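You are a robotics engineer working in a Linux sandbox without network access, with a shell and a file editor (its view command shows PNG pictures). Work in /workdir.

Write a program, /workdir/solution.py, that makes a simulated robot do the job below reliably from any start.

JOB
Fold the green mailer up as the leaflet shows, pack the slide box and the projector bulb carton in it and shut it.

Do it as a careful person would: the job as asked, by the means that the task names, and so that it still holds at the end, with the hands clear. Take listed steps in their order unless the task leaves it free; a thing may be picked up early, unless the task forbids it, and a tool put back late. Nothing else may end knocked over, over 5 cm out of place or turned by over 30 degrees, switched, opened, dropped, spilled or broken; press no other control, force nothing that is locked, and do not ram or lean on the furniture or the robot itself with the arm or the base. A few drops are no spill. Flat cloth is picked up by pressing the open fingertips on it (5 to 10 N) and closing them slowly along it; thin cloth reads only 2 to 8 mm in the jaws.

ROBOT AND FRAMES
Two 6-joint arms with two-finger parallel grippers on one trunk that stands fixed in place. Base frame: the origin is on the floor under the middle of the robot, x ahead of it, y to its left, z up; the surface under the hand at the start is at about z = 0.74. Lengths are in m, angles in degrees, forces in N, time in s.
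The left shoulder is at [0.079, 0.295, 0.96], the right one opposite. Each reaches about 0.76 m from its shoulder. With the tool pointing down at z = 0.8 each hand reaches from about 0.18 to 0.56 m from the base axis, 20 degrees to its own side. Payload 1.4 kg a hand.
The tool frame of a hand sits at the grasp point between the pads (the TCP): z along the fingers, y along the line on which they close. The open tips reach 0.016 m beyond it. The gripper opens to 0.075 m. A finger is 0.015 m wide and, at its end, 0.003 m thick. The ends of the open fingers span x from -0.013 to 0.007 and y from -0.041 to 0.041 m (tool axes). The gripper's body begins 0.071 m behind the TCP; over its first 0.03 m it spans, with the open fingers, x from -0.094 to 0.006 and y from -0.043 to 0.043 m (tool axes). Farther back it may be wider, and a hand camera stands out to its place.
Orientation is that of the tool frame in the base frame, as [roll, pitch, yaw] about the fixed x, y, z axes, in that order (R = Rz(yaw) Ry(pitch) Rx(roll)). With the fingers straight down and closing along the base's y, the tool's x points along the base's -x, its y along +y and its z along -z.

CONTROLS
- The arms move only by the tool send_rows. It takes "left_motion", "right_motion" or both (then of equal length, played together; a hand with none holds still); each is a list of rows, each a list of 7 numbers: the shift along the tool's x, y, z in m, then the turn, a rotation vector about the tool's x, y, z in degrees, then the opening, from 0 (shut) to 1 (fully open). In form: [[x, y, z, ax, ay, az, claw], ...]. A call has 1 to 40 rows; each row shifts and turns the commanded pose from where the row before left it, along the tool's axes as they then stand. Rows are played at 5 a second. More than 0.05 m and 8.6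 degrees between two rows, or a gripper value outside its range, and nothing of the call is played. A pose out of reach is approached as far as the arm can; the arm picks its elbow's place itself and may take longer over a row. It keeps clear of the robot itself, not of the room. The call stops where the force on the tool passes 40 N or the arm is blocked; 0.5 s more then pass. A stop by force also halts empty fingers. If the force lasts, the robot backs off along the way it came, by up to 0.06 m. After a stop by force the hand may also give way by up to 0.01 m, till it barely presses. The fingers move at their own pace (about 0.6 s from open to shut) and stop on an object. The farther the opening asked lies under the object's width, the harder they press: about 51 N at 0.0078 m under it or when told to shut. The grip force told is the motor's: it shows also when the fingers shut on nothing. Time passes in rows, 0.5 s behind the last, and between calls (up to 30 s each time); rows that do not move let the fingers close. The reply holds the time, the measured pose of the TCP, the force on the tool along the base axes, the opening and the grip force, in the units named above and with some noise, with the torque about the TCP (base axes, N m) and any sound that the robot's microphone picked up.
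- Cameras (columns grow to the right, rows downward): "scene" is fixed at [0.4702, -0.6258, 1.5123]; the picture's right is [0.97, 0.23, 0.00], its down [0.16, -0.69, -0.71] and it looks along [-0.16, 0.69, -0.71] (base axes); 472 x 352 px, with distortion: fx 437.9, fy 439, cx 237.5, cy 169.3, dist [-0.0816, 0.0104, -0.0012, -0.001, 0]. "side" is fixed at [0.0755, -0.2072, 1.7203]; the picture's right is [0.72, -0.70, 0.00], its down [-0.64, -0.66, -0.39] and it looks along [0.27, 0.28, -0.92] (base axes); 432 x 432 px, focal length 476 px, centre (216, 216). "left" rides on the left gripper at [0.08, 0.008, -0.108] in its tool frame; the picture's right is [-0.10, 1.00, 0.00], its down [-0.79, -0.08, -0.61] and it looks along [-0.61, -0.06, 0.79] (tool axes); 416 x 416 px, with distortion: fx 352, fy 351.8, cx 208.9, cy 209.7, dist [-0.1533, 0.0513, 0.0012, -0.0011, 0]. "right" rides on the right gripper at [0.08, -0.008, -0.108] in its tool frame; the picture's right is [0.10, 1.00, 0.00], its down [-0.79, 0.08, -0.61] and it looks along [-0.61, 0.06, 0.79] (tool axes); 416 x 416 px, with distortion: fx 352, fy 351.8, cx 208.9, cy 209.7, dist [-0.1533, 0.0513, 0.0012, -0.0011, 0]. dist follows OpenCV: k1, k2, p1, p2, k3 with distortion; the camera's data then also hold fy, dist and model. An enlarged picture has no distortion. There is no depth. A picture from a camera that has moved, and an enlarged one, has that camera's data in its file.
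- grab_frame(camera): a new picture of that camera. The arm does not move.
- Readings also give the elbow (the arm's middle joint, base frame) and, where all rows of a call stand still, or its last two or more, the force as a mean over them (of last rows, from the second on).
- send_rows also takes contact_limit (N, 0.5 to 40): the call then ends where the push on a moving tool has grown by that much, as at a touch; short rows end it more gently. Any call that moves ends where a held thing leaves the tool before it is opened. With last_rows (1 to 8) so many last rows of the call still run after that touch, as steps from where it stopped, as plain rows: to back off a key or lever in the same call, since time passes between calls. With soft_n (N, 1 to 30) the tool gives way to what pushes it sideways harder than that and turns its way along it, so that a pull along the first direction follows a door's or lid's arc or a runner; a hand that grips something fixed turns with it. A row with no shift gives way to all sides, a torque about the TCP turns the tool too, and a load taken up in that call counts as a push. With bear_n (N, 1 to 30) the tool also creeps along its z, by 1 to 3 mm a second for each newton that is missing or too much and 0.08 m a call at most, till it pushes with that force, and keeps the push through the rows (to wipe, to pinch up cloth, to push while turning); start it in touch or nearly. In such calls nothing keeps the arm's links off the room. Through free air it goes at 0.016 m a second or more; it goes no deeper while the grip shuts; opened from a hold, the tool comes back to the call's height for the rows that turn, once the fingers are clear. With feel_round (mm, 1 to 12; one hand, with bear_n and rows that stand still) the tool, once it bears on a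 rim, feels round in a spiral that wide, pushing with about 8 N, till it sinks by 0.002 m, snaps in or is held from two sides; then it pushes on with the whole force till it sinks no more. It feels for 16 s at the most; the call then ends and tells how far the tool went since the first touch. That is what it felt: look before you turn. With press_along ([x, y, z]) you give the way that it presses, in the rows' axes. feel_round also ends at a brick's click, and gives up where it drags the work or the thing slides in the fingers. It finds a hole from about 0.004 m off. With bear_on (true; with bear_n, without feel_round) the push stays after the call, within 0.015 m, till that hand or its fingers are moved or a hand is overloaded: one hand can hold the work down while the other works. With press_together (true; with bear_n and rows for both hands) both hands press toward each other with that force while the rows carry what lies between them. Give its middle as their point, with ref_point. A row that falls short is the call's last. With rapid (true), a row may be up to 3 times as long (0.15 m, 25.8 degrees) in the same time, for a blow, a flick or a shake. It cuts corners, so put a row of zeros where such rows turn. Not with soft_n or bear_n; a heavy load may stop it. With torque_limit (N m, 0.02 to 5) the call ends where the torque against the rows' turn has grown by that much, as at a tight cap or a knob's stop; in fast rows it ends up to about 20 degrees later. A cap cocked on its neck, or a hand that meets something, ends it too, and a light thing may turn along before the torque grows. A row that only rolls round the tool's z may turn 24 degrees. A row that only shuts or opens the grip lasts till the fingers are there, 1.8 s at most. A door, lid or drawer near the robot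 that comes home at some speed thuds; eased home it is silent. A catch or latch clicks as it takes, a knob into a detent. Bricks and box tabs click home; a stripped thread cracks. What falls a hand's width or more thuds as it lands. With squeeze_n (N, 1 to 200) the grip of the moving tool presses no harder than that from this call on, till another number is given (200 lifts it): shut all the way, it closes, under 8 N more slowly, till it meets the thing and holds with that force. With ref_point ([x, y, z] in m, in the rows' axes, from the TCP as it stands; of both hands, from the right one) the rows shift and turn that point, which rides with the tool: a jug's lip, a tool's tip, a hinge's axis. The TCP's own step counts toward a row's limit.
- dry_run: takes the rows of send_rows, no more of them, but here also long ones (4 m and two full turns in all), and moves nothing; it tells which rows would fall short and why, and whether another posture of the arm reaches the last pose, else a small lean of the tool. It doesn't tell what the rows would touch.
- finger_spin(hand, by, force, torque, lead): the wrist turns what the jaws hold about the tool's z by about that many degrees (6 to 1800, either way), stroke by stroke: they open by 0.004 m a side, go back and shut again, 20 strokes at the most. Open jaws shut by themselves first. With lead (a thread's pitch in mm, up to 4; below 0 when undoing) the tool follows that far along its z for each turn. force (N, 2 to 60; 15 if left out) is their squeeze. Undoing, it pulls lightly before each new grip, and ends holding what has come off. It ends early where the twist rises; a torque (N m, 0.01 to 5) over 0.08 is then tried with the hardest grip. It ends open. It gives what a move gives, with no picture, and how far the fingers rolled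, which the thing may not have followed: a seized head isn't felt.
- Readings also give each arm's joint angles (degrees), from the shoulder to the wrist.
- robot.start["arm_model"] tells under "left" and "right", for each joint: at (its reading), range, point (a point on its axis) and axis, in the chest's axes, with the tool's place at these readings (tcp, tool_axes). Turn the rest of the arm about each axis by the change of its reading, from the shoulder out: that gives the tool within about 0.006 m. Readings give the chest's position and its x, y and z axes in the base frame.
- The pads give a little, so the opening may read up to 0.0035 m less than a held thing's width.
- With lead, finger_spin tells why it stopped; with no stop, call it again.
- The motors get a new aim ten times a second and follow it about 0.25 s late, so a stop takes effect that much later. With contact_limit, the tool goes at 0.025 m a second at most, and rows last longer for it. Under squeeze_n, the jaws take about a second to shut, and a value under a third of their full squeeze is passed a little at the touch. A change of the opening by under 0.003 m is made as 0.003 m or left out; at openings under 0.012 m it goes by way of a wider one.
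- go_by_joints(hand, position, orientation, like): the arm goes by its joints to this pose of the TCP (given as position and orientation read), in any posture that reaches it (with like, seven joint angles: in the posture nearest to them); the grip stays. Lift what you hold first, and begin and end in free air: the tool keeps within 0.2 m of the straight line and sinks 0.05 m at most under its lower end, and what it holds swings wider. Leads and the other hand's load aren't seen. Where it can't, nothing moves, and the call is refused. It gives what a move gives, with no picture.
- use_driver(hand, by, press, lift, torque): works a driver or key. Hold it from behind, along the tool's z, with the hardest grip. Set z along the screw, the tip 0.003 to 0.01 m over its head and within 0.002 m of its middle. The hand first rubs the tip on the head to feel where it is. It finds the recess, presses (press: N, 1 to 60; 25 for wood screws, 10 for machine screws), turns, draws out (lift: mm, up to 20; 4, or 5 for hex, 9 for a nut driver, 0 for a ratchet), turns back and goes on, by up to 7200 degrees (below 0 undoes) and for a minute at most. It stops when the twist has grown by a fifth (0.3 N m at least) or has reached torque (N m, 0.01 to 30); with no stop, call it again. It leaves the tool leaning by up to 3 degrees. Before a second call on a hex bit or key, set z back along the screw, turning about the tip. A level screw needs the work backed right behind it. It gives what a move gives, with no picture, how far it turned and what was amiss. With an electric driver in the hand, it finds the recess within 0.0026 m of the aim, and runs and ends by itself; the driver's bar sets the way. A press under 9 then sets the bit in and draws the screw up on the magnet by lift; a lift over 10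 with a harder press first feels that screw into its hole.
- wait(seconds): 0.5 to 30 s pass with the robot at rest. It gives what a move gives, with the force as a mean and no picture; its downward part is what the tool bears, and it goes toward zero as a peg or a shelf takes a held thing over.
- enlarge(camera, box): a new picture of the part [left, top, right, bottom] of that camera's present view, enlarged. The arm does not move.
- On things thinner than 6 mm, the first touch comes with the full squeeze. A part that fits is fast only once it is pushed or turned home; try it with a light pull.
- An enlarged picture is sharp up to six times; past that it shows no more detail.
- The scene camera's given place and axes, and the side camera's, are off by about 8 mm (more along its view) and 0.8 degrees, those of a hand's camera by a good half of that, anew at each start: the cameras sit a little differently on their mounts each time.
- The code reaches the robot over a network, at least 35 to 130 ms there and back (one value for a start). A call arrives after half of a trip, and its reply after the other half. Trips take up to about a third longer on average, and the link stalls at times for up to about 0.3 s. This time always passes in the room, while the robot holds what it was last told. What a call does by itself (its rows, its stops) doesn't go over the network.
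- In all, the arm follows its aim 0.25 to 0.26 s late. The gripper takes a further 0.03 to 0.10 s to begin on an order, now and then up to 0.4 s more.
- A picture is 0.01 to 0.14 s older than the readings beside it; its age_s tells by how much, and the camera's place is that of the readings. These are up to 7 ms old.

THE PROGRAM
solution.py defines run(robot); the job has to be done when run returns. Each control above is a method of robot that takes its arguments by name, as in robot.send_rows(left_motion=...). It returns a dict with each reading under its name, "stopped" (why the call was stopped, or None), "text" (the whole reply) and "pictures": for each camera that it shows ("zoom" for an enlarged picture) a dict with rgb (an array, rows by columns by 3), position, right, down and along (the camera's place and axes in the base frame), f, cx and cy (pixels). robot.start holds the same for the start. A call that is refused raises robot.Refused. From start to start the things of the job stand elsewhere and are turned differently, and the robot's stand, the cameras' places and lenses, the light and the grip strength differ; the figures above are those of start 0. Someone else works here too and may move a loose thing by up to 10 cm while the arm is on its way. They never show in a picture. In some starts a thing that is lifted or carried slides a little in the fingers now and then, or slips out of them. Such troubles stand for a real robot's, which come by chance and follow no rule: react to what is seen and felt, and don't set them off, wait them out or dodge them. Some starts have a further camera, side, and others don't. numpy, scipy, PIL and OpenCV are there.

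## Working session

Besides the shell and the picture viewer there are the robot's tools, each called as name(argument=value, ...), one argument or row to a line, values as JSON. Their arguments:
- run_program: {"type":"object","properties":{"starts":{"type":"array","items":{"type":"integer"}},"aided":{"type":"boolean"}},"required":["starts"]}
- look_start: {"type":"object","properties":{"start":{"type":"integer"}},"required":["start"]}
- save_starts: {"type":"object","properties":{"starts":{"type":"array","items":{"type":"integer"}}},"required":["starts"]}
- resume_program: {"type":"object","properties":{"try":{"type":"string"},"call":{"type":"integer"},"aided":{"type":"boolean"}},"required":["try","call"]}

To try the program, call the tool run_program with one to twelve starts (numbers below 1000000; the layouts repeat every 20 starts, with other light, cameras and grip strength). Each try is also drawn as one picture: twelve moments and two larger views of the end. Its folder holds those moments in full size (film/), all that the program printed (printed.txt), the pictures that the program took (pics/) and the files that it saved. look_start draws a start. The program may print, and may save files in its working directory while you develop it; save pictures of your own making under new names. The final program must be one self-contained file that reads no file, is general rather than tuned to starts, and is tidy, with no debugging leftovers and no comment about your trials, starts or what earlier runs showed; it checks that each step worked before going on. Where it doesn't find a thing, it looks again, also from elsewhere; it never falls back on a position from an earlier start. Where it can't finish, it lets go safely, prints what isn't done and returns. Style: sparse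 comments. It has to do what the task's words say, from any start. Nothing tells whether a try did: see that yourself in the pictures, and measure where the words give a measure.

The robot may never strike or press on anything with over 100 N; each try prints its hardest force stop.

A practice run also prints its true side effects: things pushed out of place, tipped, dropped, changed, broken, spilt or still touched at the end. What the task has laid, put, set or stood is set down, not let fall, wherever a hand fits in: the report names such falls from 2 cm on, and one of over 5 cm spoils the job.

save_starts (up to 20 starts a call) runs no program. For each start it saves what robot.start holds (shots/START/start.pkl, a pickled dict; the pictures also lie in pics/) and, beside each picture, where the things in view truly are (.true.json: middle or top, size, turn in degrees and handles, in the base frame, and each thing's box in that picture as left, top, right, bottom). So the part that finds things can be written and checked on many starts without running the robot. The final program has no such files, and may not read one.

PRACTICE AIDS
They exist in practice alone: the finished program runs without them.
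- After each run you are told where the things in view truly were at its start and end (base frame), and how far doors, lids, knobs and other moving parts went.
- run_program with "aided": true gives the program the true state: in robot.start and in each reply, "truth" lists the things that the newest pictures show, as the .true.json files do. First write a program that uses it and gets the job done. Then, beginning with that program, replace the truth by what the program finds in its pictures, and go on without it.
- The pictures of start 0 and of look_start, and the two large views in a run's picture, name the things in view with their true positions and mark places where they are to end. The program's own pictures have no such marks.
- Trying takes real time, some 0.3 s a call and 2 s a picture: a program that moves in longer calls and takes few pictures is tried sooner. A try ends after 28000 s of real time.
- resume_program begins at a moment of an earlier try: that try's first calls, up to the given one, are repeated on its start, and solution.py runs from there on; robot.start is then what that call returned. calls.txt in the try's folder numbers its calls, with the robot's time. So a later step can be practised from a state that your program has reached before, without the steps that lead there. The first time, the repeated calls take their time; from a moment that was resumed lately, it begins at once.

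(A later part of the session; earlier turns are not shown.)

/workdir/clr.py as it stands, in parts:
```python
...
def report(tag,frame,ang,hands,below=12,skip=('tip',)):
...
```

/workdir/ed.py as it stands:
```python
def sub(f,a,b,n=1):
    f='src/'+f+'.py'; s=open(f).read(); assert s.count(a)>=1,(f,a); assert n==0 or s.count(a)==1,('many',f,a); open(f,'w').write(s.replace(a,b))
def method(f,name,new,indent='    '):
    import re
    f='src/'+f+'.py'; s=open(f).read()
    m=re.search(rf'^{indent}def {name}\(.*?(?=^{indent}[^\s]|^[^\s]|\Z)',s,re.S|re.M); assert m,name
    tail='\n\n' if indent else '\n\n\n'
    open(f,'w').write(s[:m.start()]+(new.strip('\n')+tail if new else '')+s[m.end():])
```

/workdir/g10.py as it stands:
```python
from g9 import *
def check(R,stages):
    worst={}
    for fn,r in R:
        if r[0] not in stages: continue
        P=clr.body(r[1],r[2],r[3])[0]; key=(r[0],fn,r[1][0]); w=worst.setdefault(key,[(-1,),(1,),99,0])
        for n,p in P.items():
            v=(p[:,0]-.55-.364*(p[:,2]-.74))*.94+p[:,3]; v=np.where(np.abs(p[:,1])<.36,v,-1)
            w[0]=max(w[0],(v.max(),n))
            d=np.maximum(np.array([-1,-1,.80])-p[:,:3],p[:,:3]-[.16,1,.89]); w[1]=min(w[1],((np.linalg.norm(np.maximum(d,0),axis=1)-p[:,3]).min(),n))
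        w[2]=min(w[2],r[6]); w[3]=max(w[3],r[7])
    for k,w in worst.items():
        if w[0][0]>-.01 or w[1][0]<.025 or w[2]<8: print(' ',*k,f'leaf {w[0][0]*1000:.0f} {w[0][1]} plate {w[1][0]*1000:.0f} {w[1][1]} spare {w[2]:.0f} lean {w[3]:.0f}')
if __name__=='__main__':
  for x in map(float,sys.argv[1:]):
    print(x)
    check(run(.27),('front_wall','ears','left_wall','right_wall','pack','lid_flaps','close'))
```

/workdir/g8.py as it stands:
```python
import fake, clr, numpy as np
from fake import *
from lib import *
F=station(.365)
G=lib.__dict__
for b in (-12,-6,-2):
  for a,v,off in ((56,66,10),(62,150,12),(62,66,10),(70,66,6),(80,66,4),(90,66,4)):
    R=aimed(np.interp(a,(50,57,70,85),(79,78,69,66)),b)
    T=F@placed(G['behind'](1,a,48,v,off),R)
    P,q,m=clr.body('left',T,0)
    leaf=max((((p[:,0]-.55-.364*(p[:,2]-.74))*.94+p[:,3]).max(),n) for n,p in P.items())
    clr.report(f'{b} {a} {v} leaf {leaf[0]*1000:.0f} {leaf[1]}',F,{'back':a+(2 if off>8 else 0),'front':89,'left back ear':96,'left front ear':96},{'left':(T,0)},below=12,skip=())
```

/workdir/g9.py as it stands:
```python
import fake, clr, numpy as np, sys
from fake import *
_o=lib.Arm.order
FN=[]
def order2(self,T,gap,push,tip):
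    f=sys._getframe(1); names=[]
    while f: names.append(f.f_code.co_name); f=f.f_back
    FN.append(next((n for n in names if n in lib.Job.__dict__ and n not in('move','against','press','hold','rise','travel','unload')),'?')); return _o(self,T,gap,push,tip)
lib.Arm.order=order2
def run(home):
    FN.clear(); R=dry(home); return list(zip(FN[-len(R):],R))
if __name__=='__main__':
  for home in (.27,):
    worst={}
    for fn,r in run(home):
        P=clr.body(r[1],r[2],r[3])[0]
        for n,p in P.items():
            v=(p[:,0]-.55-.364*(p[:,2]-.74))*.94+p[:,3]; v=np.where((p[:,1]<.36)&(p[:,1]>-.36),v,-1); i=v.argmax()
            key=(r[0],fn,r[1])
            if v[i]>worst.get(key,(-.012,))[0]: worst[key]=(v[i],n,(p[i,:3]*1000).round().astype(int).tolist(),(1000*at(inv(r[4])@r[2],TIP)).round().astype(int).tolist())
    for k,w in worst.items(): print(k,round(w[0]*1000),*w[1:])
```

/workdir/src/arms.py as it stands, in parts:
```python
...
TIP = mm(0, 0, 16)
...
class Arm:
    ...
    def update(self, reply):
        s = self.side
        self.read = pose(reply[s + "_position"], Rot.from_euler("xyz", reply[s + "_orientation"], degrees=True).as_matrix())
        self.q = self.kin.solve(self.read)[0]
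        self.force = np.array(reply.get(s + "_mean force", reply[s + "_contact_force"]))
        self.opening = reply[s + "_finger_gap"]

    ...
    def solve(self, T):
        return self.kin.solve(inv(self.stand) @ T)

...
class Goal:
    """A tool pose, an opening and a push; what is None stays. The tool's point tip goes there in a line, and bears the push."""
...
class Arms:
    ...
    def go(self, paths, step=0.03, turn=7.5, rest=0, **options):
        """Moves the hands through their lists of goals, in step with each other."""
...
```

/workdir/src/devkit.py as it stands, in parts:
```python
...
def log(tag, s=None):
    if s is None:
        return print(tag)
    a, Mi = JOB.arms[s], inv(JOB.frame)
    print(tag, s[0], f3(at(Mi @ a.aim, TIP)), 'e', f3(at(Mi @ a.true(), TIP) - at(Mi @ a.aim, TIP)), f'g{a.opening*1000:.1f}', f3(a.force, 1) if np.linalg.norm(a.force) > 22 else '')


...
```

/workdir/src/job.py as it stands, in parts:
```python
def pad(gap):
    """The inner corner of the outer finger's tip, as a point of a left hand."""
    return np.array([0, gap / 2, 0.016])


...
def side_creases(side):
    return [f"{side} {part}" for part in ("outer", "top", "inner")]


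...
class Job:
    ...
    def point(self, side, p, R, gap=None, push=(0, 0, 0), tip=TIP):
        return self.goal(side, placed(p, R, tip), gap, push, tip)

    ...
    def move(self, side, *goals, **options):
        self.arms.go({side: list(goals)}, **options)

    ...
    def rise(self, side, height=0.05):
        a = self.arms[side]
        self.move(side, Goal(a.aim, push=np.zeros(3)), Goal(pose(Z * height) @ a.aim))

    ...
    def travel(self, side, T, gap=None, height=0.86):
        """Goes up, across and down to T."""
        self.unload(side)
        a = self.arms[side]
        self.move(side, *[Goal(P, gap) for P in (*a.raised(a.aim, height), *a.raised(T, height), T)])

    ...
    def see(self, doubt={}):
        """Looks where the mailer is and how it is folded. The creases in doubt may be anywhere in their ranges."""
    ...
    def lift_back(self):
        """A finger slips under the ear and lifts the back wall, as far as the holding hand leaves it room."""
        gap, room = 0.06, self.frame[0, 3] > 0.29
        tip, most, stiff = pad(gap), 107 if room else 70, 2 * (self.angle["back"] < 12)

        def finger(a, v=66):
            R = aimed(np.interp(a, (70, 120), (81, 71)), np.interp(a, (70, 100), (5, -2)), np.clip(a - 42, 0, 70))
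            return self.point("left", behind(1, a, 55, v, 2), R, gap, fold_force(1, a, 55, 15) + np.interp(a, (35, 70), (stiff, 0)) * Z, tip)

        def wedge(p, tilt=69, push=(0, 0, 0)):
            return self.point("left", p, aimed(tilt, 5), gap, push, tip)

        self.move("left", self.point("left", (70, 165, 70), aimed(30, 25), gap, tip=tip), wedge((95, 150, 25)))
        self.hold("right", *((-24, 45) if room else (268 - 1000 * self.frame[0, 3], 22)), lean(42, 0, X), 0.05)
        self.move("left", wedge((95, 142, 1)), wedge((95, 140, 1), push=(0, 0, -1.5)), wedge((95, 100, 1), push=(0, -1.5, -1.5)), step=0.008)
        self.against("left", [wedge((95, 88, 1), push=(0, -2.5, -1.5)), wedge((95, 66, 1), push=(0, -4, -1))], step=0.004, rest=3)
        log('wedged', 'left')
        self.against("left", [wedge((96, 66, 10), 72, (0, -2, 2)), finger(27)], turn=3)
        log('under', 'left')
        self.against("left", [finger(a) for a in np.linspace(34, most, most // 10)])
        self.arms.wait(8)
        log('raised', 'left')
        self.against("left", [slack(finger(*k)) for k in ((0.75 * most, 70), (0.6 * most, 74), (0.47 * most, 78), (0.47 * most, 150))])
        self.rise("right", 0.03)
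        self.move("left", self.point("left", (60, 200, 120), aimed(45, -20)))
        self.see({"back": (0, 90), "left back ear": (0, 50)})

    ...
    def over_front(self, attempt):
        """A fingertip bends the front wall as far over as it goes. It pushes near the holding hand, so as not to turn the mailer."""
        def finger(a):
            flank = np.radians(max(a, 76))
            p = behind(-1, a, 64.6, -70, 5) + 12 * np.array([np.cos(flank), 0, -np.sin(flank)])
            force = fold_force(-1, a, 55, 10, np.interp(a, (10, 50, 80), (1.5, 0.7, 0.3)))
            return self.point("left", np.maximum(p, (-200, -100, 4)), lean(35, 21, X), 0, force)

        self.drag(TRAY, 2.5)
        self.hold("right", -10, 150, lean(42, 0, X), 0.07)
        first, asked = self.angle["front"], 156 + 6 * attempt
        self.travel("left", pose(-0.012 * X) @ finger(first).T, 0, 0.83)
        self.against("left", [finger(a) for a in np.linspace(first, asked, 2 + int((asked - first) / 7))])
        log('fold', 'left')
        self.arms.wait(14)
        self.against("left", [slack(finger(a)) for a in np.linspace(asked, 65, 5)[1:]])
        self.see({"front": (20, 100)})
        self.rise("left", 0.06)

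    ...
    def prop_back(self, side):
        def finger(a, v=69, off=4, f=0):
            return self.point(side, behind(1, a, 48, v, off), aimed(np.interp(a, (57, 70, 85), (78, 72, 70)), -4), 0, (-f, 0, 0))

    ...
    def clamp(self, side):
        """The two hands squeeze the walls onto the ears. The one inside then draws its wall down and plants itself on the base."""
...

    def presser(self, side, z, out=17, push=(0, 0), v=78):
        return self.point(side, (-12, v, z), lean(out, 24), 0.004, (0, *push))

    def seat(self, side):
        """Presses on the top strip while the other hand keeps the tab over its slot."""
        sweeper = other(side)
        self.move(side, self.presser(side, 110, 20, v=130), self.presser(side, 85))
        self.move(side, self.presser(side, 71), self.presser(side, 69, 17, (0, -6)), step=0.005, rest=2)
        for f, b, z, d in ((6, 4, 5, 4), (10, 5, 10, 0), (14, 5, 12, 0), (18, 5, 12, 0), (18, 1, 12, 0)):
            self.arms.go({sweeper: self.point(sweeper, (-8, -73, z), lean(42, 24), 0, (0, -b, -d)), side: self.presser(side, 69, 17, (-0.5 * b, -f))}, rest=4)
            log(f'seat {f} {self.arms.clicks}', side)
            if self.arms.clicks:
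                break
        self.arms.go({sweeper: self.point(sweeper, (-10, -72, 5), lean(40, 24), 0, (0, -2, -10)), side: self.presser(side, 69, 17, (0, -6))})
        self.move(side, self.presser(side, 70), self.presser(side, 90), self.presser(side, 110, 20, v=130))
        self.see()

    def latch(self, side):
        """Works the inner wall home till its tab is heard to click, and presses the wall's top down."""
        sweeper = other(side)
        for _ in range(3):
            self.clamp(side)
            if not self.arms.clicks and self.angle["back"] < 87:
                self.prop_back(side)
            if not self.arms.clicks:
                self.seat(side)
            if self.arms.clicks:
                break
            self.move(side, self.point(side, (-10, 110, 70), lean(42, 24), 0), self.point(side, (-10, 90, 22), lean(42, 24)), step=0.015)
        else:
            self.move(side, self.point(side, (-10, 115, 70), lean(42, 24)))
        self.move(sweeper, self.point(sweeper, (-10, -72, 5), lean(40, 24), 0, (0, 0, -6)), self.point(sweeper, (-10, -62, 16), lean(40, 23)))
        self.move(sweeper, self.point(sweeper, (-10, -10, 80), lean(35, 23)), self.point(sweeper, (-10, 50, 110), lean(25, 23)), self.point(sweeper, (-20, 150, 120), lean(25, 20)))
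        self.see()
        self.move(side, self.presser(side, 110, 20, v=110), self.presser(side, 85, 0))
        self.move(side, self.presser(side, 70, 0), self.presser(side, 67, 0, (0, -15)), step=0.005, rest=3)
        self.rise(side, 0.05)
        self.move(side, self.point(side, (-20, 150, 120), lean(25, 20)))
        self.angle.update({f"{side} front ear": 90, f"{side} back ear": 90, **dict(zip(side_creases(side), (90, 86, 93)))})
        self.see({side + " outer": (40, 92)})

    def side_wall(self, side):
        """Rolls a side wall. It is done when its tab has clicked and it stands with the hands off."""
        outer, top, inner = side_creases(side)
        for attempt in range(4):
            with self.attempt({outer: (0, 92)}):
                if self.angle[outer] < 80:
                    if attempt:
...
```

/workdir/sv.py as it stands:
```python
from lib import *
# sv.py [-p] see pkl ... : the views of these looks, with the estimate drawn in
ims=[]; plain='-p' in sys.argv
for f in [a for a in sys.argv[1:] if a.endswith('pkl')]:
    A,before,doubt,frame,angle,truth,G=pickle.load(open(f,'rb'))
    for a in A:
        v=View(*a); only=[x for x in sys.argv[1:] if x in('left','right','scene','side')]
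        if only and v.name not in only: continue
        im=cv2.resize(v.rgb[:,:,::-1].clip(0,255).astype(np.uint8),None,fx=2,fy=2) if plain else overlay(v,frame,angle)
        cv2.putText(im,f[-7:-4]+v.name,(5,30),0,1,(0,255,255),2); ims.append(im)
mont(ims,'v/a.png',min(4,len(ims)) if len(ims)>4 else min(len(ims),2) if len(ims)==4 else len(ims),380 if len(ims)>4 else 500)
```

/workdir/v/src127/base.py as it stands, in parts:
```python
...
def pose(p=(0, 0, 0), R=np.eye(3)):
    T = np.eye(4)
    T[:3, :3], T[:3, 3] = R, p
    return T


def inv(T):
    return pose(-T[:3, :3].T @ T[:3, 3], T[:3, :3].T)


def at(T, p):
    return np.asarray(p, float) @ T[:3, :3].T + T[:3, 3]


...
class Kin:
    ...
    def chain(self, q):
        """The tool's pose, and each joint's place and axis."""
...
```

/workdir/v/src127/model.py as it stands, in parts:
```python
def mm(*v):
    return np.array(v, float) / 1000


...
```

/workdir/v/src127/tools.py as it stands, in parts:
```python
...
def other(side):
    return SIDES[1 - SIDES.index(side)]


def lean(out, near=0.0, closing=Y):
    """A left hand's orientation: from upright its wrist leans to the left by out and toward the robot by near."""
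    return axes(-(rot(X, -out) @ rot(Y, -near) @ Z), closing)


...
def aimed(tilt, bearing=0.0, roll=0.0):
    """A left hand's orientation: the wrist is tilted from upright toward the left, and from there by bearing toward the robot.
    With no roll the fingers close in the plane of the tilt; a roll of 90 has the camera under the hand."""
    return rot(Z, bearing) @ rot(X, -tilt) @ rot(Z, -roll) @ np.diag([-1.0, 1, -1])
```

```bash
cd /workdir; mkdir -p v/src131 && cp src/*.py v/src131/; grep -n "STOP\|SHORT\|Drawing\|TROUBLE\|not heard" runs/131_start*/log.txt | sed 's/runs.131_//; s/log.txt//' | cut -c1-260; tail -32 runs/131_start16/log.txt | cut -c1-160; cat runs/131_start16/printed.txt | tail -5
```

```text
start11/:48:STOP in row 2 (left hand): the held thing left the tool; the commanded pose i move<pry<pry_front<insist l [-85 68 27] F[1 -2 -1] q[39 57 72 77 69 -56]
start11/:51:STOP in row 13 (left hand): the force on the tool passed its limit at 40 N (t move<travel<over_front<insist l [-120 -68 5] F[1 -0 2] q[64 32 130 -21 93 -23]
start15/:43:STOP in row 2 (left hand): the held thing left the tool; the commanded pose i move<pry<pry_front<insist l [-86 71 29] F[1 -1 0] q[40 57 72 78 72 -52]
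start16/:99:Drawing back, as the mailer is not where it should be.
start16/:106:TROUBLE the mailer is not found
start6/:28:STOP in row 10 (left hand): the force on the tool passed its limit at 40 N (t move<lift_back<step<insist l [97 103 31] F[-1 -0 -0] q[6 47 128 -24 23 26]
start6/:67:STOP in row 2 (left hand): the held thing left the tool; the commanded pose i move<pry<pry_front<insist l [-81 68 26] F[2 -2 1] q[40 57 73 72 72 -55]
start6/:88:STOP in row 12 (left hand): the arm was blocked (forearm on something outside move<prop_back<side_wall<left_wall l [81 153 46] F[2 0 -0] q[-2 65 76 52 19 -22]
start9/:24:STOP in row 10 (left hand): the force on the tool passed its limit at 40 N (t move<lift_back<step<insist l [99 106 29] F[-0 0 -0] q[4 51 112 -8 24 20]
in r [-10 72 11] e [-2 -5 2] g0.0 
in r [-10 72 11] e [-3 1 5] g0.0 
in r [-10 72 11] e [-4 1 5] g0.0 
in r [-10 72 5] e [-5 -0 1] g0.0 
in r [-10 72 5] e [-2 1 2] g0.0 
 @340 clamp [365 -6] -0   Lfrea=98/89 Lbaea=97/89 Lto=81 Lin=95/98
 @345 latch [364 -7] -0   
 @352 latch [364 -7] -0   Lou=89 Lto=86 Lin=93
== left_wall 353 t=521
pinched l [-53 48 44] e [1 1 0] g2.6 
 @360 pinch_front [368 -9] -1   
 @368 raise_flap [366 -7] -0   Rou=5 Rto=5 Rin=5
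 @373 raise_flap [367 -6] -0   Rou=91 Rto=73 Rin=12
 @381 sweep_in [368 -5] -0   Rto=82 Rin=12
in l [-10 -26 40] e [4 1 2] g0.0 
in l [-10 -45 18] e [2 -2 2] g0.0 
in l [-10 -64 11] e [2 4 2] g0.0 
in l [-10 -72 11] e [4 6 1] g0.0 
in l [-10 -72 11] e [1 -3 6] g0.0 
in l [-10 -72 11] e [0 -4 4] g0.0 
in l [-10 -72 5] e [3 -5 10] g0.0 
in l [-10 -72 5] e [5 -6 9] g0.0 
 @392 clamp [373 -9] -4   Rfrea=99/89 Rbaea=96/89 Rto=81/95 Rin=95/86
 @397 latch [380 -4] -4 E[38 -216 4] s0.0 Rto=81/95
Drawing back, as the mailer is not where it should be.
 @406 locate [373 -9] -4 E[-394 -128 -81] s0.0 Rou=92 Rto=81/94
 @412 locate [362 151] 18 E[-238 -83 -57] s0.0 Rou=92 Rto=81/94
 @422 locate [437 325] -31 E[132 -14 -20] s0.1 Rfrea=99? Rbaea=96? Rou=72/90 Rto=81/93
 @431 locate [358 447] -83 E[50 4 -153] s0.1 Rbaea=96/89 Rou=92 Rto=81/93
 @440 locate [386 310] -114 E[31 182 -100] s0.1 Rou=88 Rto=81/93
 @449 locate [351 447] -87 E[51 13 -155] s0.1 Rou=92 Rto=81/93
TROUBLE the mailer is not found
```

```bash
cd /workdir && python3 sv.py runs/131_start16/see_392.pkl runs/131_start16/see_397.pkl; for s in 6 19 15 1 11 4 9; do echo "## $s"; awk '/== left_wall/{p=1} /== right_wall/{exit} p' runs/131_start$s/log.txt | grep -A2 "^in l \[-10 -72 5\]" | tail -4 | cut -c1-110; done
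```

```text
## 6
in l [-10 -72 5] e [0 -2 1] g0.0 
in l [-10 -72 5] e [2 -4 1] g0.0 
 @479 clamp [376 -2] -1   Lto=86? Rfrea=99/90 Rbaea=95/90 Rto=81 Rin=95/100
 @485 latch [380 -1] -1   Lto=86/91
## 19
in l [-10 -72 5] e [-2 -2 0] g0.0 
in l [-10 -72 5] e [-1 -3 1] g0.0 
 @443 clamp [374 1] 0   Rfrea=97/90 Rbaea=97/90 Rto=81 Rin=95/101
 @449 latch [373 1] 0   
## 15
in l [-10 -72 5] e [0 -3 -0] g0.0 
in l [-10 -72 5] e [3 -4 1] g0.0 
 @372 clamp [378 -4] -3   Rfrea=101/90 Rbaea=97/90 Rto=81 Rin=95/98
 @378 latch [379 -3] -3   
## 1
in l [-10 -72 5] e [-3 -1 1] g0.0 
in l [-10 -72 5] e [-1 -2 2] g0.0 
 @396 clamp [373 -0] 0   Lto=86? Rfrea=97/90 Rbaea=97/90 Rto=81 Rin=95/99
 @401 latch [373 0] 0   Lto=86/90
## 11
in l [-10 -72 5] e [-4 -4 0] g0.0 
in l [-10 -72 5] e [-2 -6 1] g0.0 
 @429 clamp [363 5] 2   Lto=86? Rfrea=98/90 Rbaea=97/90 Rto=81 Rin=95/99
 @435 latch [364 6] 1   Lto=86/89
## 4
in l [-10 -72 5] e [-3 -2 1] g0.0 
in l [-10 -72 5] e [0 -2 2] g0.0 
 @391 clamp [375 -3] -1   Lto=86? Rfrea=97/90 Rbaea=97/90 Rto=81 Rin=95/98
 @397 latch [376 -1] -1   Lto=86/92
## 9
in l [-10 -72 5] e [-5 -3 0] g0.0 
in l [-10 -72 5] e [-4 -5 1] g0.0 
 @412 clamp [366 -1] -0   Lto=86? Rfrea=93/90 Rbaea=97/90 Rin=95/98
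 @418 latch [369 4] 0   Lto=86/93
```

View /workdir/v/a.png

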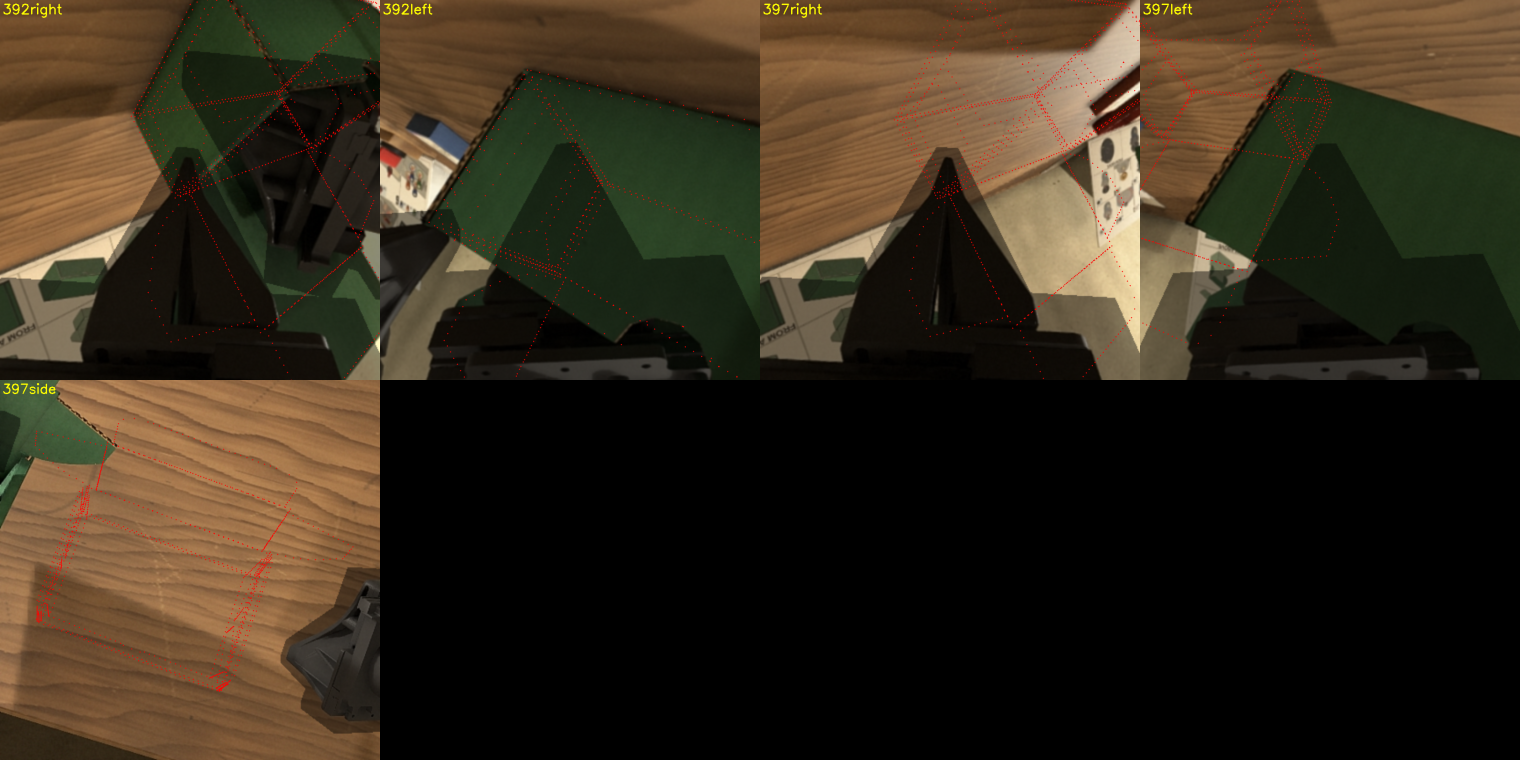

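```bash
cd /workdir && cat > g12.py <<'E'
from g9 import *
def gain(r):
    k=clr.K[r[1]]; q,m=k.solve(r[2]); F,p,a=k.chain(q)
    J=np.vstack([np.cross(a,F[:3,3]-p).T,a.T]); return np.linalg.norm(np.linalg.inv(J.T)[:3]*np.array([.6,.9,.5,.1,.1,.1]),2)
for home in (.27,.305):
    R=run(home); n=0
    for i,(fn,r) in enumerate(R):
        if fn=='lift_back' and r[1]=='left':
            p=1000*at(inv(r[4])@r[2],lib.pad(.06))
            if p[2]<3 and 95<p[1]<145 and n<4 and i%2: n+=1; clr.report(f'{home} {p.round()} g{gain(r):.0f}',r[4],{'left back ear':17},{'left':(r[2],r[3])},below=25)
n=0
for i,(fn,r) in enumerate(R):
    if fn=='over_front' and r[1]=='left' and n<16:
        n+=1
        if n>9: clr.report(f'{(1000*at(inv(r[4])@r[2],TIP)).round()} g{gain(r):.0f}',r[4],{'front':19,'back':72},{'left':(r[2],r[3])},below=25,skip=())
E
python3 g12.py; sed -n 24,32p runs/131_start6/log.txt | cut -c1-150; sed -n 21,28p runs/131_start9/log.txt | cut -c1-150;  sed -n 85,92p runs/131_start6/log.txt | cut -c1-150; grep -h "wedged" runs/131*/log.txt | tr '\n' '|'
```

```text
0.27 [ 95. 142.   1.] g4 | l q[-1, 48, 121, 0, 21, 12] sp19 finger/table:-2 rail/table:3
0.27 [ 95. 132.   1.] g4 | l q[1, 47, 123, -5, 22, 16] sp20 finger/table:-2 rail/table:3 finger/Lback ear:17
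0.27 [ 95. 116.   1.] g4 | l q[4, 47, 124, -13, 23, 23] sp21 finger/table:-2 rail/table:3 finger/Lback ear:7
0.27 [ 95. 100.   1.] g4 | l q[6, 48, 126, -20, 24, 29] sp22 finger/table:-2 finger/Lback ear:1 rail/table:3
0.305 [ 95. 140.   1.] g4 | l q[0, 51, 112, 5, 21, 13] sp19 finger/table:-2 rail/table:3 finger/Lback ear:25
0.305 [ 95. 124.   1.] g4 | l q[2, 51, 114, -2, 22, 19] sp20 finger/table:-2 rail/table:3 finger/Lback ear:11
0.305 [ 95. 108.   1.] g4 | l q[5, 51, 115, -9, 23, 25] sp21 finger/table:-2 rail/table:3 finger/Lback ear:4
0.305 [95. 96.  1.] g4 | l q[6, 51, 116, -14, 24, 29] sp22 finger/table:-2 finger/Lback ear:0 rail/table:3
[-123.  -70.   76.] g4 | l q[65, 19, 127, -6, 96, -20] sp48 
[-123.  -70.   53.] g4 | l q[65, 23, 129, -11, 96, -20] sp46 
[-123.  -70.   31.] g4 | l q[65, 27, 130, -16, 96, -20] sp45 tip/front:17 tip/table:18 finger/front:23 tip/Rfront ear:24
[-123.  -70.    8.] g4 | l q[65, 32, 130, -21, 96, -20] sp45 tip/table:-5 tip/front:-2 finger/front:2 finger/table:3 tip/Rfront ear:10 finger/Rfront ear:14 m5/plate:18 cyl/plate:20
[-111.  -70.    8.] g4 | l q[63, 32, 129, -21, 95, -22] sp46 finger/front:-4 tip/front:-2 tip/table:3 tip/Rfront ear:3 finger/Rfront ear:4 finger/table:10
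[-108.  -70.   15.] g4 | l q[63, 31, 128, -19, 94, -22] sp47 finger/front:-2 tip/front:-2 tip/Rfront ear:3 finger/Rfront ear:9 tip/table:10 finger/table:17
[-104.  -70.   22.] g4 | l q[63, 30, 128, -18, 94, -22] sp47 tip/front:-2 finger/front:3 tip/Rfront ear:6 finger/Rfront ear:13 tip/table:17 finger/table:24
== square 133 t=169
pry1 l [80 91 2] e [0 2 -2] g66.1 
pry2 l [80 88 17] e [1 -0 -6] g44.5 
 @143 step [268 -9] 0   Lbaea=14
STOP in row 10 (left hand): the force on the tool passed its limit at 40 N (t move<lift_back<step<insist l [97 103 31] F[-1 -0 -0] q[6 47 128 -24 23 2
wedged l [96 55 29] e [5 9 1] g60.4 
under l [102 61 53] e [2 6 -11] g60.6 
raised l [59 61 77] e [8 4 -10] g60.8 
drift
pry1 l [80 91 2] e [-1 1 -3] g67.8 
pry2 l [80 88 17] e [0 0 -7] g45.4 
 @129 step [307 -2] -1   Lbaea=14
STOP in row 10 (left hand): the force on the tool passed its limit at 40 N (t move<lift_back<step<insist l [99 106 29] F[-0 0 -0] q[4 51 112 -8 24 20]
wedged l [96 55 29] e [4 8 -0] g60.2 
under l [102 61 53] e [2 4 -11] g60.8 
raised l [10 63 65] e [7 5 -6] g60.8 
drift
pinched r [-68 -48 41] e [1 -4 -2] g2.7 
 @359 pinch_front [394 -0] 1   fr=88
 @365 bring [370 -1] -0   
STOP in row 12 (left hand): the arm was blocked (forearm on something outside move<prop_back<side_wall<left_wall l [81 153 46] F[2 0 -0] q[-2 65 76 52
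drift
 @375 prop_back [370 -0] 0   ba=85
 @383 raise_flap [368 -3] 0   Lou=6 Lto=5 Lin=5
 @389 raise_flap [368 -4] 0   Lou=91 Lto=74 Lin=12
wedged l [96 55 29] e [4 7 1] g60.1 |wedged l [96 55 29] e [4 7 0] g60.5 |wedged l [96 55 29] e [3 8 0] g61.2 |wedged l [96 55 29] e [4 9 0] g59.8 |wedged l [96 55 29] e [4 6 -1] g58.9 |wedged l [96 55 29] e [-2 -2 -0] g59.7 |wedged l [96 55 29] e [5 5 1] g60.5 |wedged l [96 55 29] e [5 9 1] g60.4 |wedged l [96 55 29] e [0 -0 0] g59.9 |wedged l [96 55 29] e [4 8 -0] g60.2 |
```

```bash
cd /workdir && cat > e4.py <<'E'
from ed import *
sub('job','aimed(np.interp(a, (57, 70, 85), (78, 72, 70)), -4)','aimed(np.interp(a, (57, 70), (78, 75)), 1)')
sub('job','wedge((95, 100, 1), push=(0, -1.5, -1.5)), step=0.008)','wedge((95, 100, 1), push=(0, -1.5, -1.5)), step=0.005)')
sub('job','np.maximum(p, (-200, -100, 4))','np.maximum(p, (-200, -100, 6))')
sub('job','''        self.travel("left", pose(-0.012 * X) @ finger(first).T, 0, 0.83)
''','''        self.travel("left", pose(mm(-12, 0, 20)) @ finger(first).T, 0, 0.83)
        self.move("left", Goal(pose(-0.012 * X) @ finger(first).T), step=0.004)
''')
method('job','seat','''
    def seat(self, side):
        """Presses on the top strip while the other hand keeps the tab over its slot."""
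        sweeper = other(side)
        self.move(side, self.presser(side, 110, v=130), self.presser(side, 85))
        self.move(side, self.presser(side, 71), self.presser(side, 69, (0, -6)), step=0.005, rest=2)
        for f, b, z, d in ((6, 4, 5, 4), (10, 5, 10, 0), (14, 5, 12, 0), (18, 5, 12, 0), (18, 1, 12, 0)):
            if not self.arms.clicks:
                self.arms.go({sweeper: self.point(sweeper, (-8, -73, z), lean(42, 24), 0, (0, -b, -d)), side: self.presser(side, 69, (-0.5 * b, -f))}, rest=4)
                log(f'seat {f} {self.arms.clicks}', side)
''')
sub('job','''    def presser(self, side, z, out=17, push=(0, 0), v=78):
        return self.point(side, (-12, v, z), lean(out, 24), 0.004, (0, *push))''','''    def presser(self, side, z, push=(0, 0), v=78):
        return self.point(side, (-12, v, z), lean(17, 24), 0.004, (0, *push))''')
method('job','latch','''
    def latch(self, side):
        """Works the inner wall home till its tab is heard to click. The hand on top holds the box down while the other leaves it."""
        sweeper = other(side)

        def inside(p, out, down=0):
            return self.point(sweeper, p, lean(out, 24), 0, (0, 0, -down))

        for attempt in range(3):
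            if attempt:
                self.arms.go({sweeper: inside((-10, -72, 5), 40, 10), side: self.presser(side, 69, (0, -6))})
                self.move(side, self.presser(side, 70), self.presser(side, 90), self.presser(side, 110, v=130))
                self.see()
                self.move(side, self.point(side, (-10, 110, 70), lean(42, 24), 0), self.point(side, (-10, 90, 22), lean(42, 24)), step=0.015)
            self.clamp(side)
            if not self.arms.clicks and self.angle["back"] < 87:
                self.prop_back(side)
            self.seat(side)
            if self.arms.clicks:
                break
        self.arms.go({sweeper: inside((-10, -68, 9), 41), side: self.presser(side, 68, (0, -15))}, rest=2)
        log('pressed', side)
        self.move(sweeper, inside((-11, -55, 25), 40), inside((-12, -10, 80), 35), step=0.012)
        log('out', sweeper)
        self.move(sweeper, inside((-10, 50, 110), 25), inside((-20, 150, 120), 25))
        self.rise(side, 0.05)
        self.move(side, self.point(side, (-20, 150, 120), lean(25, 20)))
        self.angle.update({f"{side} front ear": 90, f"{side} back ear": 90, **dict(zip(side_creases(side), (90, 86, 93)))})
        self.see({side + " outer": (40, 92)})
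''')
E
python3 e4.py; sed -i 's/for b in (-12,-6,-2):/for b in (1,):/; s/np.interp(a,(50,57,70,85),(79,78,69,66))/np.interp(a,(57,70),(78,75))/; s/,66,/,69,/g' g8.py; python3 g8.py; python3 g10.py 0
for s in 6 19 15 1 11 4 9; do echo "## $s"; awk '/== pack/{p=1} p' runs/131_start$s/log.txt | grep "@\|over 46\|over 102\|^lid 67" | cut -c1-75 | sed 's/ @[0-9]* //; s/  */ /g' | tr '\n' '|'; echo; done
```

```text
1 56 69 leaf -7 rail | l q[7, 62, 97, -12, 14, 34] sp12 finger/Lback ear:2 finger/back:2 tip/back:3 tip/Lback ear:5 rail/table:6 rail/Lwing:7 finger/Lwing:10
1 62 150 leaf -10 rail | l q[-4, 67, 80, 45, 13, -12] sp11 rail/table:11
1 62 69 leaf -12 rail | l q[7, 60, 98, -10, 15, 32] sp13 finger/back:2 finger/Lback ear:2 tip/back:3 tip/Lback ear:5 rail/Lwing:6 finger/Lwing:9 rail/table:12
1 70 69 leaf -24 rail | l q[7, 57, 101, -7, 17, 30] sp15 finger/back:-4 finger/Lback ear:-3 tip/back:-3 tip/Lback ear:2 rail/Lwing:4 finger/Lwing:6 finger/lid:10 tip/lid:12
1 80 69 leaf -34 rail | l q[8, 55, 105, -9, 17, 30] sp15 finger/Lback ear:-4 finger/back:-4 tip/back:-3 tip/Lback ear:1 rail/Lwing:4 finger/Lwing:6 finger/lid:10 tip/lid:11
1 90 69 leaf -43 rail | l q[8, 54, 107, -11, 17, 31] sp15 finger/back:-4 finger/Lback ear:-4 tip/back:-4 tip/Lback ear:1 rail/Lwing:4 finger/Lwing:6 finger/lid:9 tip/lid:10
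0.0
  front_wall over_front l leaf -156 j4 plate 18 m5 spare 6 lean 0
  ears ear r leaf 4 rail plate 53 m5 spare 10 lean 0
  ears ear l leaf 5 rail plate 64 cam spare 10 lean 0
  left_wall prop_back l leaf -9 rail plate 57 cam spare 11 lean 0
  lid_flaps pinch_lid r leaf -116 rail plate 136 rail spare 7 lean 0
  lid_flaps overfold l leaf -36 m5 plate 68 cam spare 2 lean 2
  lid_flaps overfold r leaf -37 j4 plate 68 cam spare 2 lean 2
  lid_flaps let_go r leaf -116 rail plate 191 m5 spare 7 lean 0
## 6
pinch_front [379 0] -1 |bring [366 1] -0 |pinch_lid [371 -2] 0 Lin=93?|over 46 l [8 5 196] e [-8 2 -5] g0.0 |over 102 l [5 5 159] e [-10 6 -13] g0.0 |overfold [372 -2] 0 tu=60|overfold [372 -2] -0 Lwi=97|pinch_front [373 -3] -1 Lin=93/89|bring [368 -1] 0 |overfold [368 1] -0 Rwi=97?|lay_lid [370 2] 0 li=3 tu=102/108 Rin=93?|lid 67 l [-17 8 78] e [-5 3 -3] g50.9 |lay_lid [369 4] 0 li=77 tu=106/101|shut [369 3] 0 li=88 tu=90|shut [369 5] 0 li=90? Rin=93/86|
## 19
pinch_lid [374 0] 0 |over 46 l [8 5 196] e [-14 0 -4] g0.0 |over 102 l [5 5 159] e [-15 5 -14] g0.0 |overfold [378 0] -1 tu=43|overfold [379 0] -1 tu=49|overfold [379 -0] -0 Lwi=99|pinch_front [378 -1] 0 |bring [366 -1] 0 |overfold [365 -0] 0 Rwi=98?|lay_lid [366 -0] 0 li=2 tu=102/105 Rin=93?|lid 67 l [-17 8 78] e [-4 2 -6] g49.9 |lay_lid [367 1] 0 li=76 Rin=93/85|shut [365 1] 0 li=88 tu=90/93 Rin=93?|shut [365 5] 0 li=89 tu=90? Rin=93/86|
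## 15
pinch_front [380 -1] -3 |bring [368 -1] -1 |pinch_lid [370 -5] -1 |over 46 l [8 5 196] e [-2 1 -4] g0.0 |over 102 l [5 5 159] e [-4 4 -8] g0.0 |overfold [371 -6] -1 tu=59|overfold [372 -4] -2 Lwi=98|pinch_front [376 -5] -2 |bring [369 1] -0 |overfold [370 3] 1 Rwi=60|overfold [369 3] 1 Rwi=96?|lay_lid [369 8] 1 li=2 tu=102/108|lid 67 l [-17 8 78] e [-0 -0 -5] g51.4 |lay_lid [371 10] 2 li=75|shut [370 9] 1 li=85 tu=90/94|shut [370 9] 1 li=89? tu=90?|
## 1
pinch_lid [375 1] 0 Lin=93?|over 46 l [8 5 196] e [-7 2 -4] g0.0 |over 102 l [5 5 159] e [-11 5 -11] g0.0 |overfold [377 -0] 1 tu=59|overfold [378 0] 0 Lwi=98|pinch_front [378 -1] 0 Lin=93/89|bring [363 1] 0 |overfold [363 1] 1 Rwi=97?|lay_lid [364 4] 1 li=3 tu=102/108 Rin=93?|lid 67 l [-17 8 78] e [-1 2 -1] g48.5 |lay_lid [368 5] 1 li=73 tu=106/103|shut [362 7] 1 li=85 tu=90/94|shut [360 11] 3 li=88? tu=90? Rin=93/90|
## 11
pinch_lid [367 5] 2 Lin=93?|over 46 l [8 5 196] e [-4 3 -5] g0.0 |over 102 l [5 5 159] e [-6 7 -10] g0.0 |overfold [368 5] 2 tu=60|overfold [369 5] 2 Lwi=98|pinch_front [371 5] 2 |overfold [370 6] 3 Rwi=98?|bring [365 2] 0 |lay_lid [367 5] 0 li=1 tu=102 Rin=93?|lid 67 l [-17 8 78] e [-3 2 -4] g48.8 |lay_lid [369 5] 0 li=76|shut [366 7] 1 li=86 tu=90/92|shut [367 7] 1 li=89? tu=90? Rin=93/86|
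## 4
pinch_lid [379 -1] -2 Lin=93?|over 46 l [8 5 196] e [-4 1 -3] g0.0 |over 102 l [5 5 159] e [-9 4 -11] g0.0 |overfold [381 -3] -1 tu=60|overfold [382 -2] -2 Lwi=95/98|pinch_front [383 -2] -2 Lin=93/88|bring [363 2] 0 |overfold [363 2] 0 Rwi=98?|lay_lid [363 7] 0 li=1 tu=102/107 Rin=93?|lid 67 l [-17 8 78] e [-4 -1 -2] g51.1 |lay_lid [365 9] 0 E[-0 4 1] li=74 tu=106/102|shut [361 6] 0 li=85 tu=90/94|shut [362 7] 0 li=88? tu=90? Rin=93/88|
## 9
pinch_lid [372 3] -1 Lin=93?|over 46 l [8 5 196] e [-8 3 -5] g0.0 |over 102 l [5 5 159] e [-11 7 -11] g0.0 |overfold [374 4] -1 tu=58|overfold [374 4] -1 Lwi=98|pinch_front [374 2] -2 Lin=93/86|bring [361 1] -0 |overfold [363 4] 1 Rwi=59 Rto=86?|overfold [361 3] -0 Rwi=97? Rto=86/92|lay_lid [364 5] -0 li=4 tu=102 Rin=93?|lid 67 l [-17 8 78] e [-3 2 -4] g48.9 |lay_lid [363 5] -0 ba=90 li=72 tu=106/112|shut [359 7] 1 li=76 tu=90/101|shut [356 9] 1 li=88? tu=90? Rin=93/88|
```

```bash
cd /workdir && cat b.sh && wc -l src/*.py && ls
```

```text
#!/bin/bash
# b.sh [last stage]
cat src/base.py src/model.py src/arms.py src/tools.py src/room.py src/sight.py src/eyes.py src/job.py src/devkit.py exp.py > solution.py
echo "LAST = '$1'" >> solution.py
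python3 -m pyflakes solution.py 2>/dev/null | head; python3 -c "import ast;ast.parse(open('solution.py').read())"
    23 src/aid.py
   198 src/arms.py
   110 src/base.py
    20 src/cam0.py
    72 src/ctl0.py
   164 src/devkit.py
   124 src/devkit_old.py
    86 src/eyes.py
   891 src/job.py
   155 src/job_old1.py
   606 src/job_old2.py
   694 src/job_old3.py
   778 src/job_old4.py
    45 src/model.py
    65 src/room.py
   232 src/sight.py
    27 src/tools.py
  4290 total
b.sh
cal1.py
cal2.py
cal3.py
clr.py
col.py
d1.py
d10.py
d11.py
d12.py
d13.py
d14.py
d15.py
d2.py
d3.py
d4.py
d5.py
d6.py
d7.py
d8.py
d9.py
dev.py
dry1.py
dry2.py
dry3.py
dry4.py
e1.py
e2.py
e3.py
e4.py
ed.py
exp.py
exp_roll.py
fake.py
fr1.py
fr2.py
g1.py
g10.py
g11.py
g12.py
g2.py
g3.py
g4.py
g5.py
g6.py
g7.py
g8.py
g9.py
lay.py
lay2.py
lg.sh
lib.py
mont.py
opt.py
p1.py
p10.py
p11.py
p12.py
p13.py
p14.py
p2.py
p3.py
p4.py
p5.py
p6.py
p7.py
p8.py
p9.py
pics
plot.py
pre.py
q1.py
q10.py
q11.py
q2.py
q3.py
q4.py
q5.py
q6.py
q7.py
q8.py
q9.py
runs
shots
show.sh
solution.py
src
st.sh
start0
sv.py
t1.py
v
```

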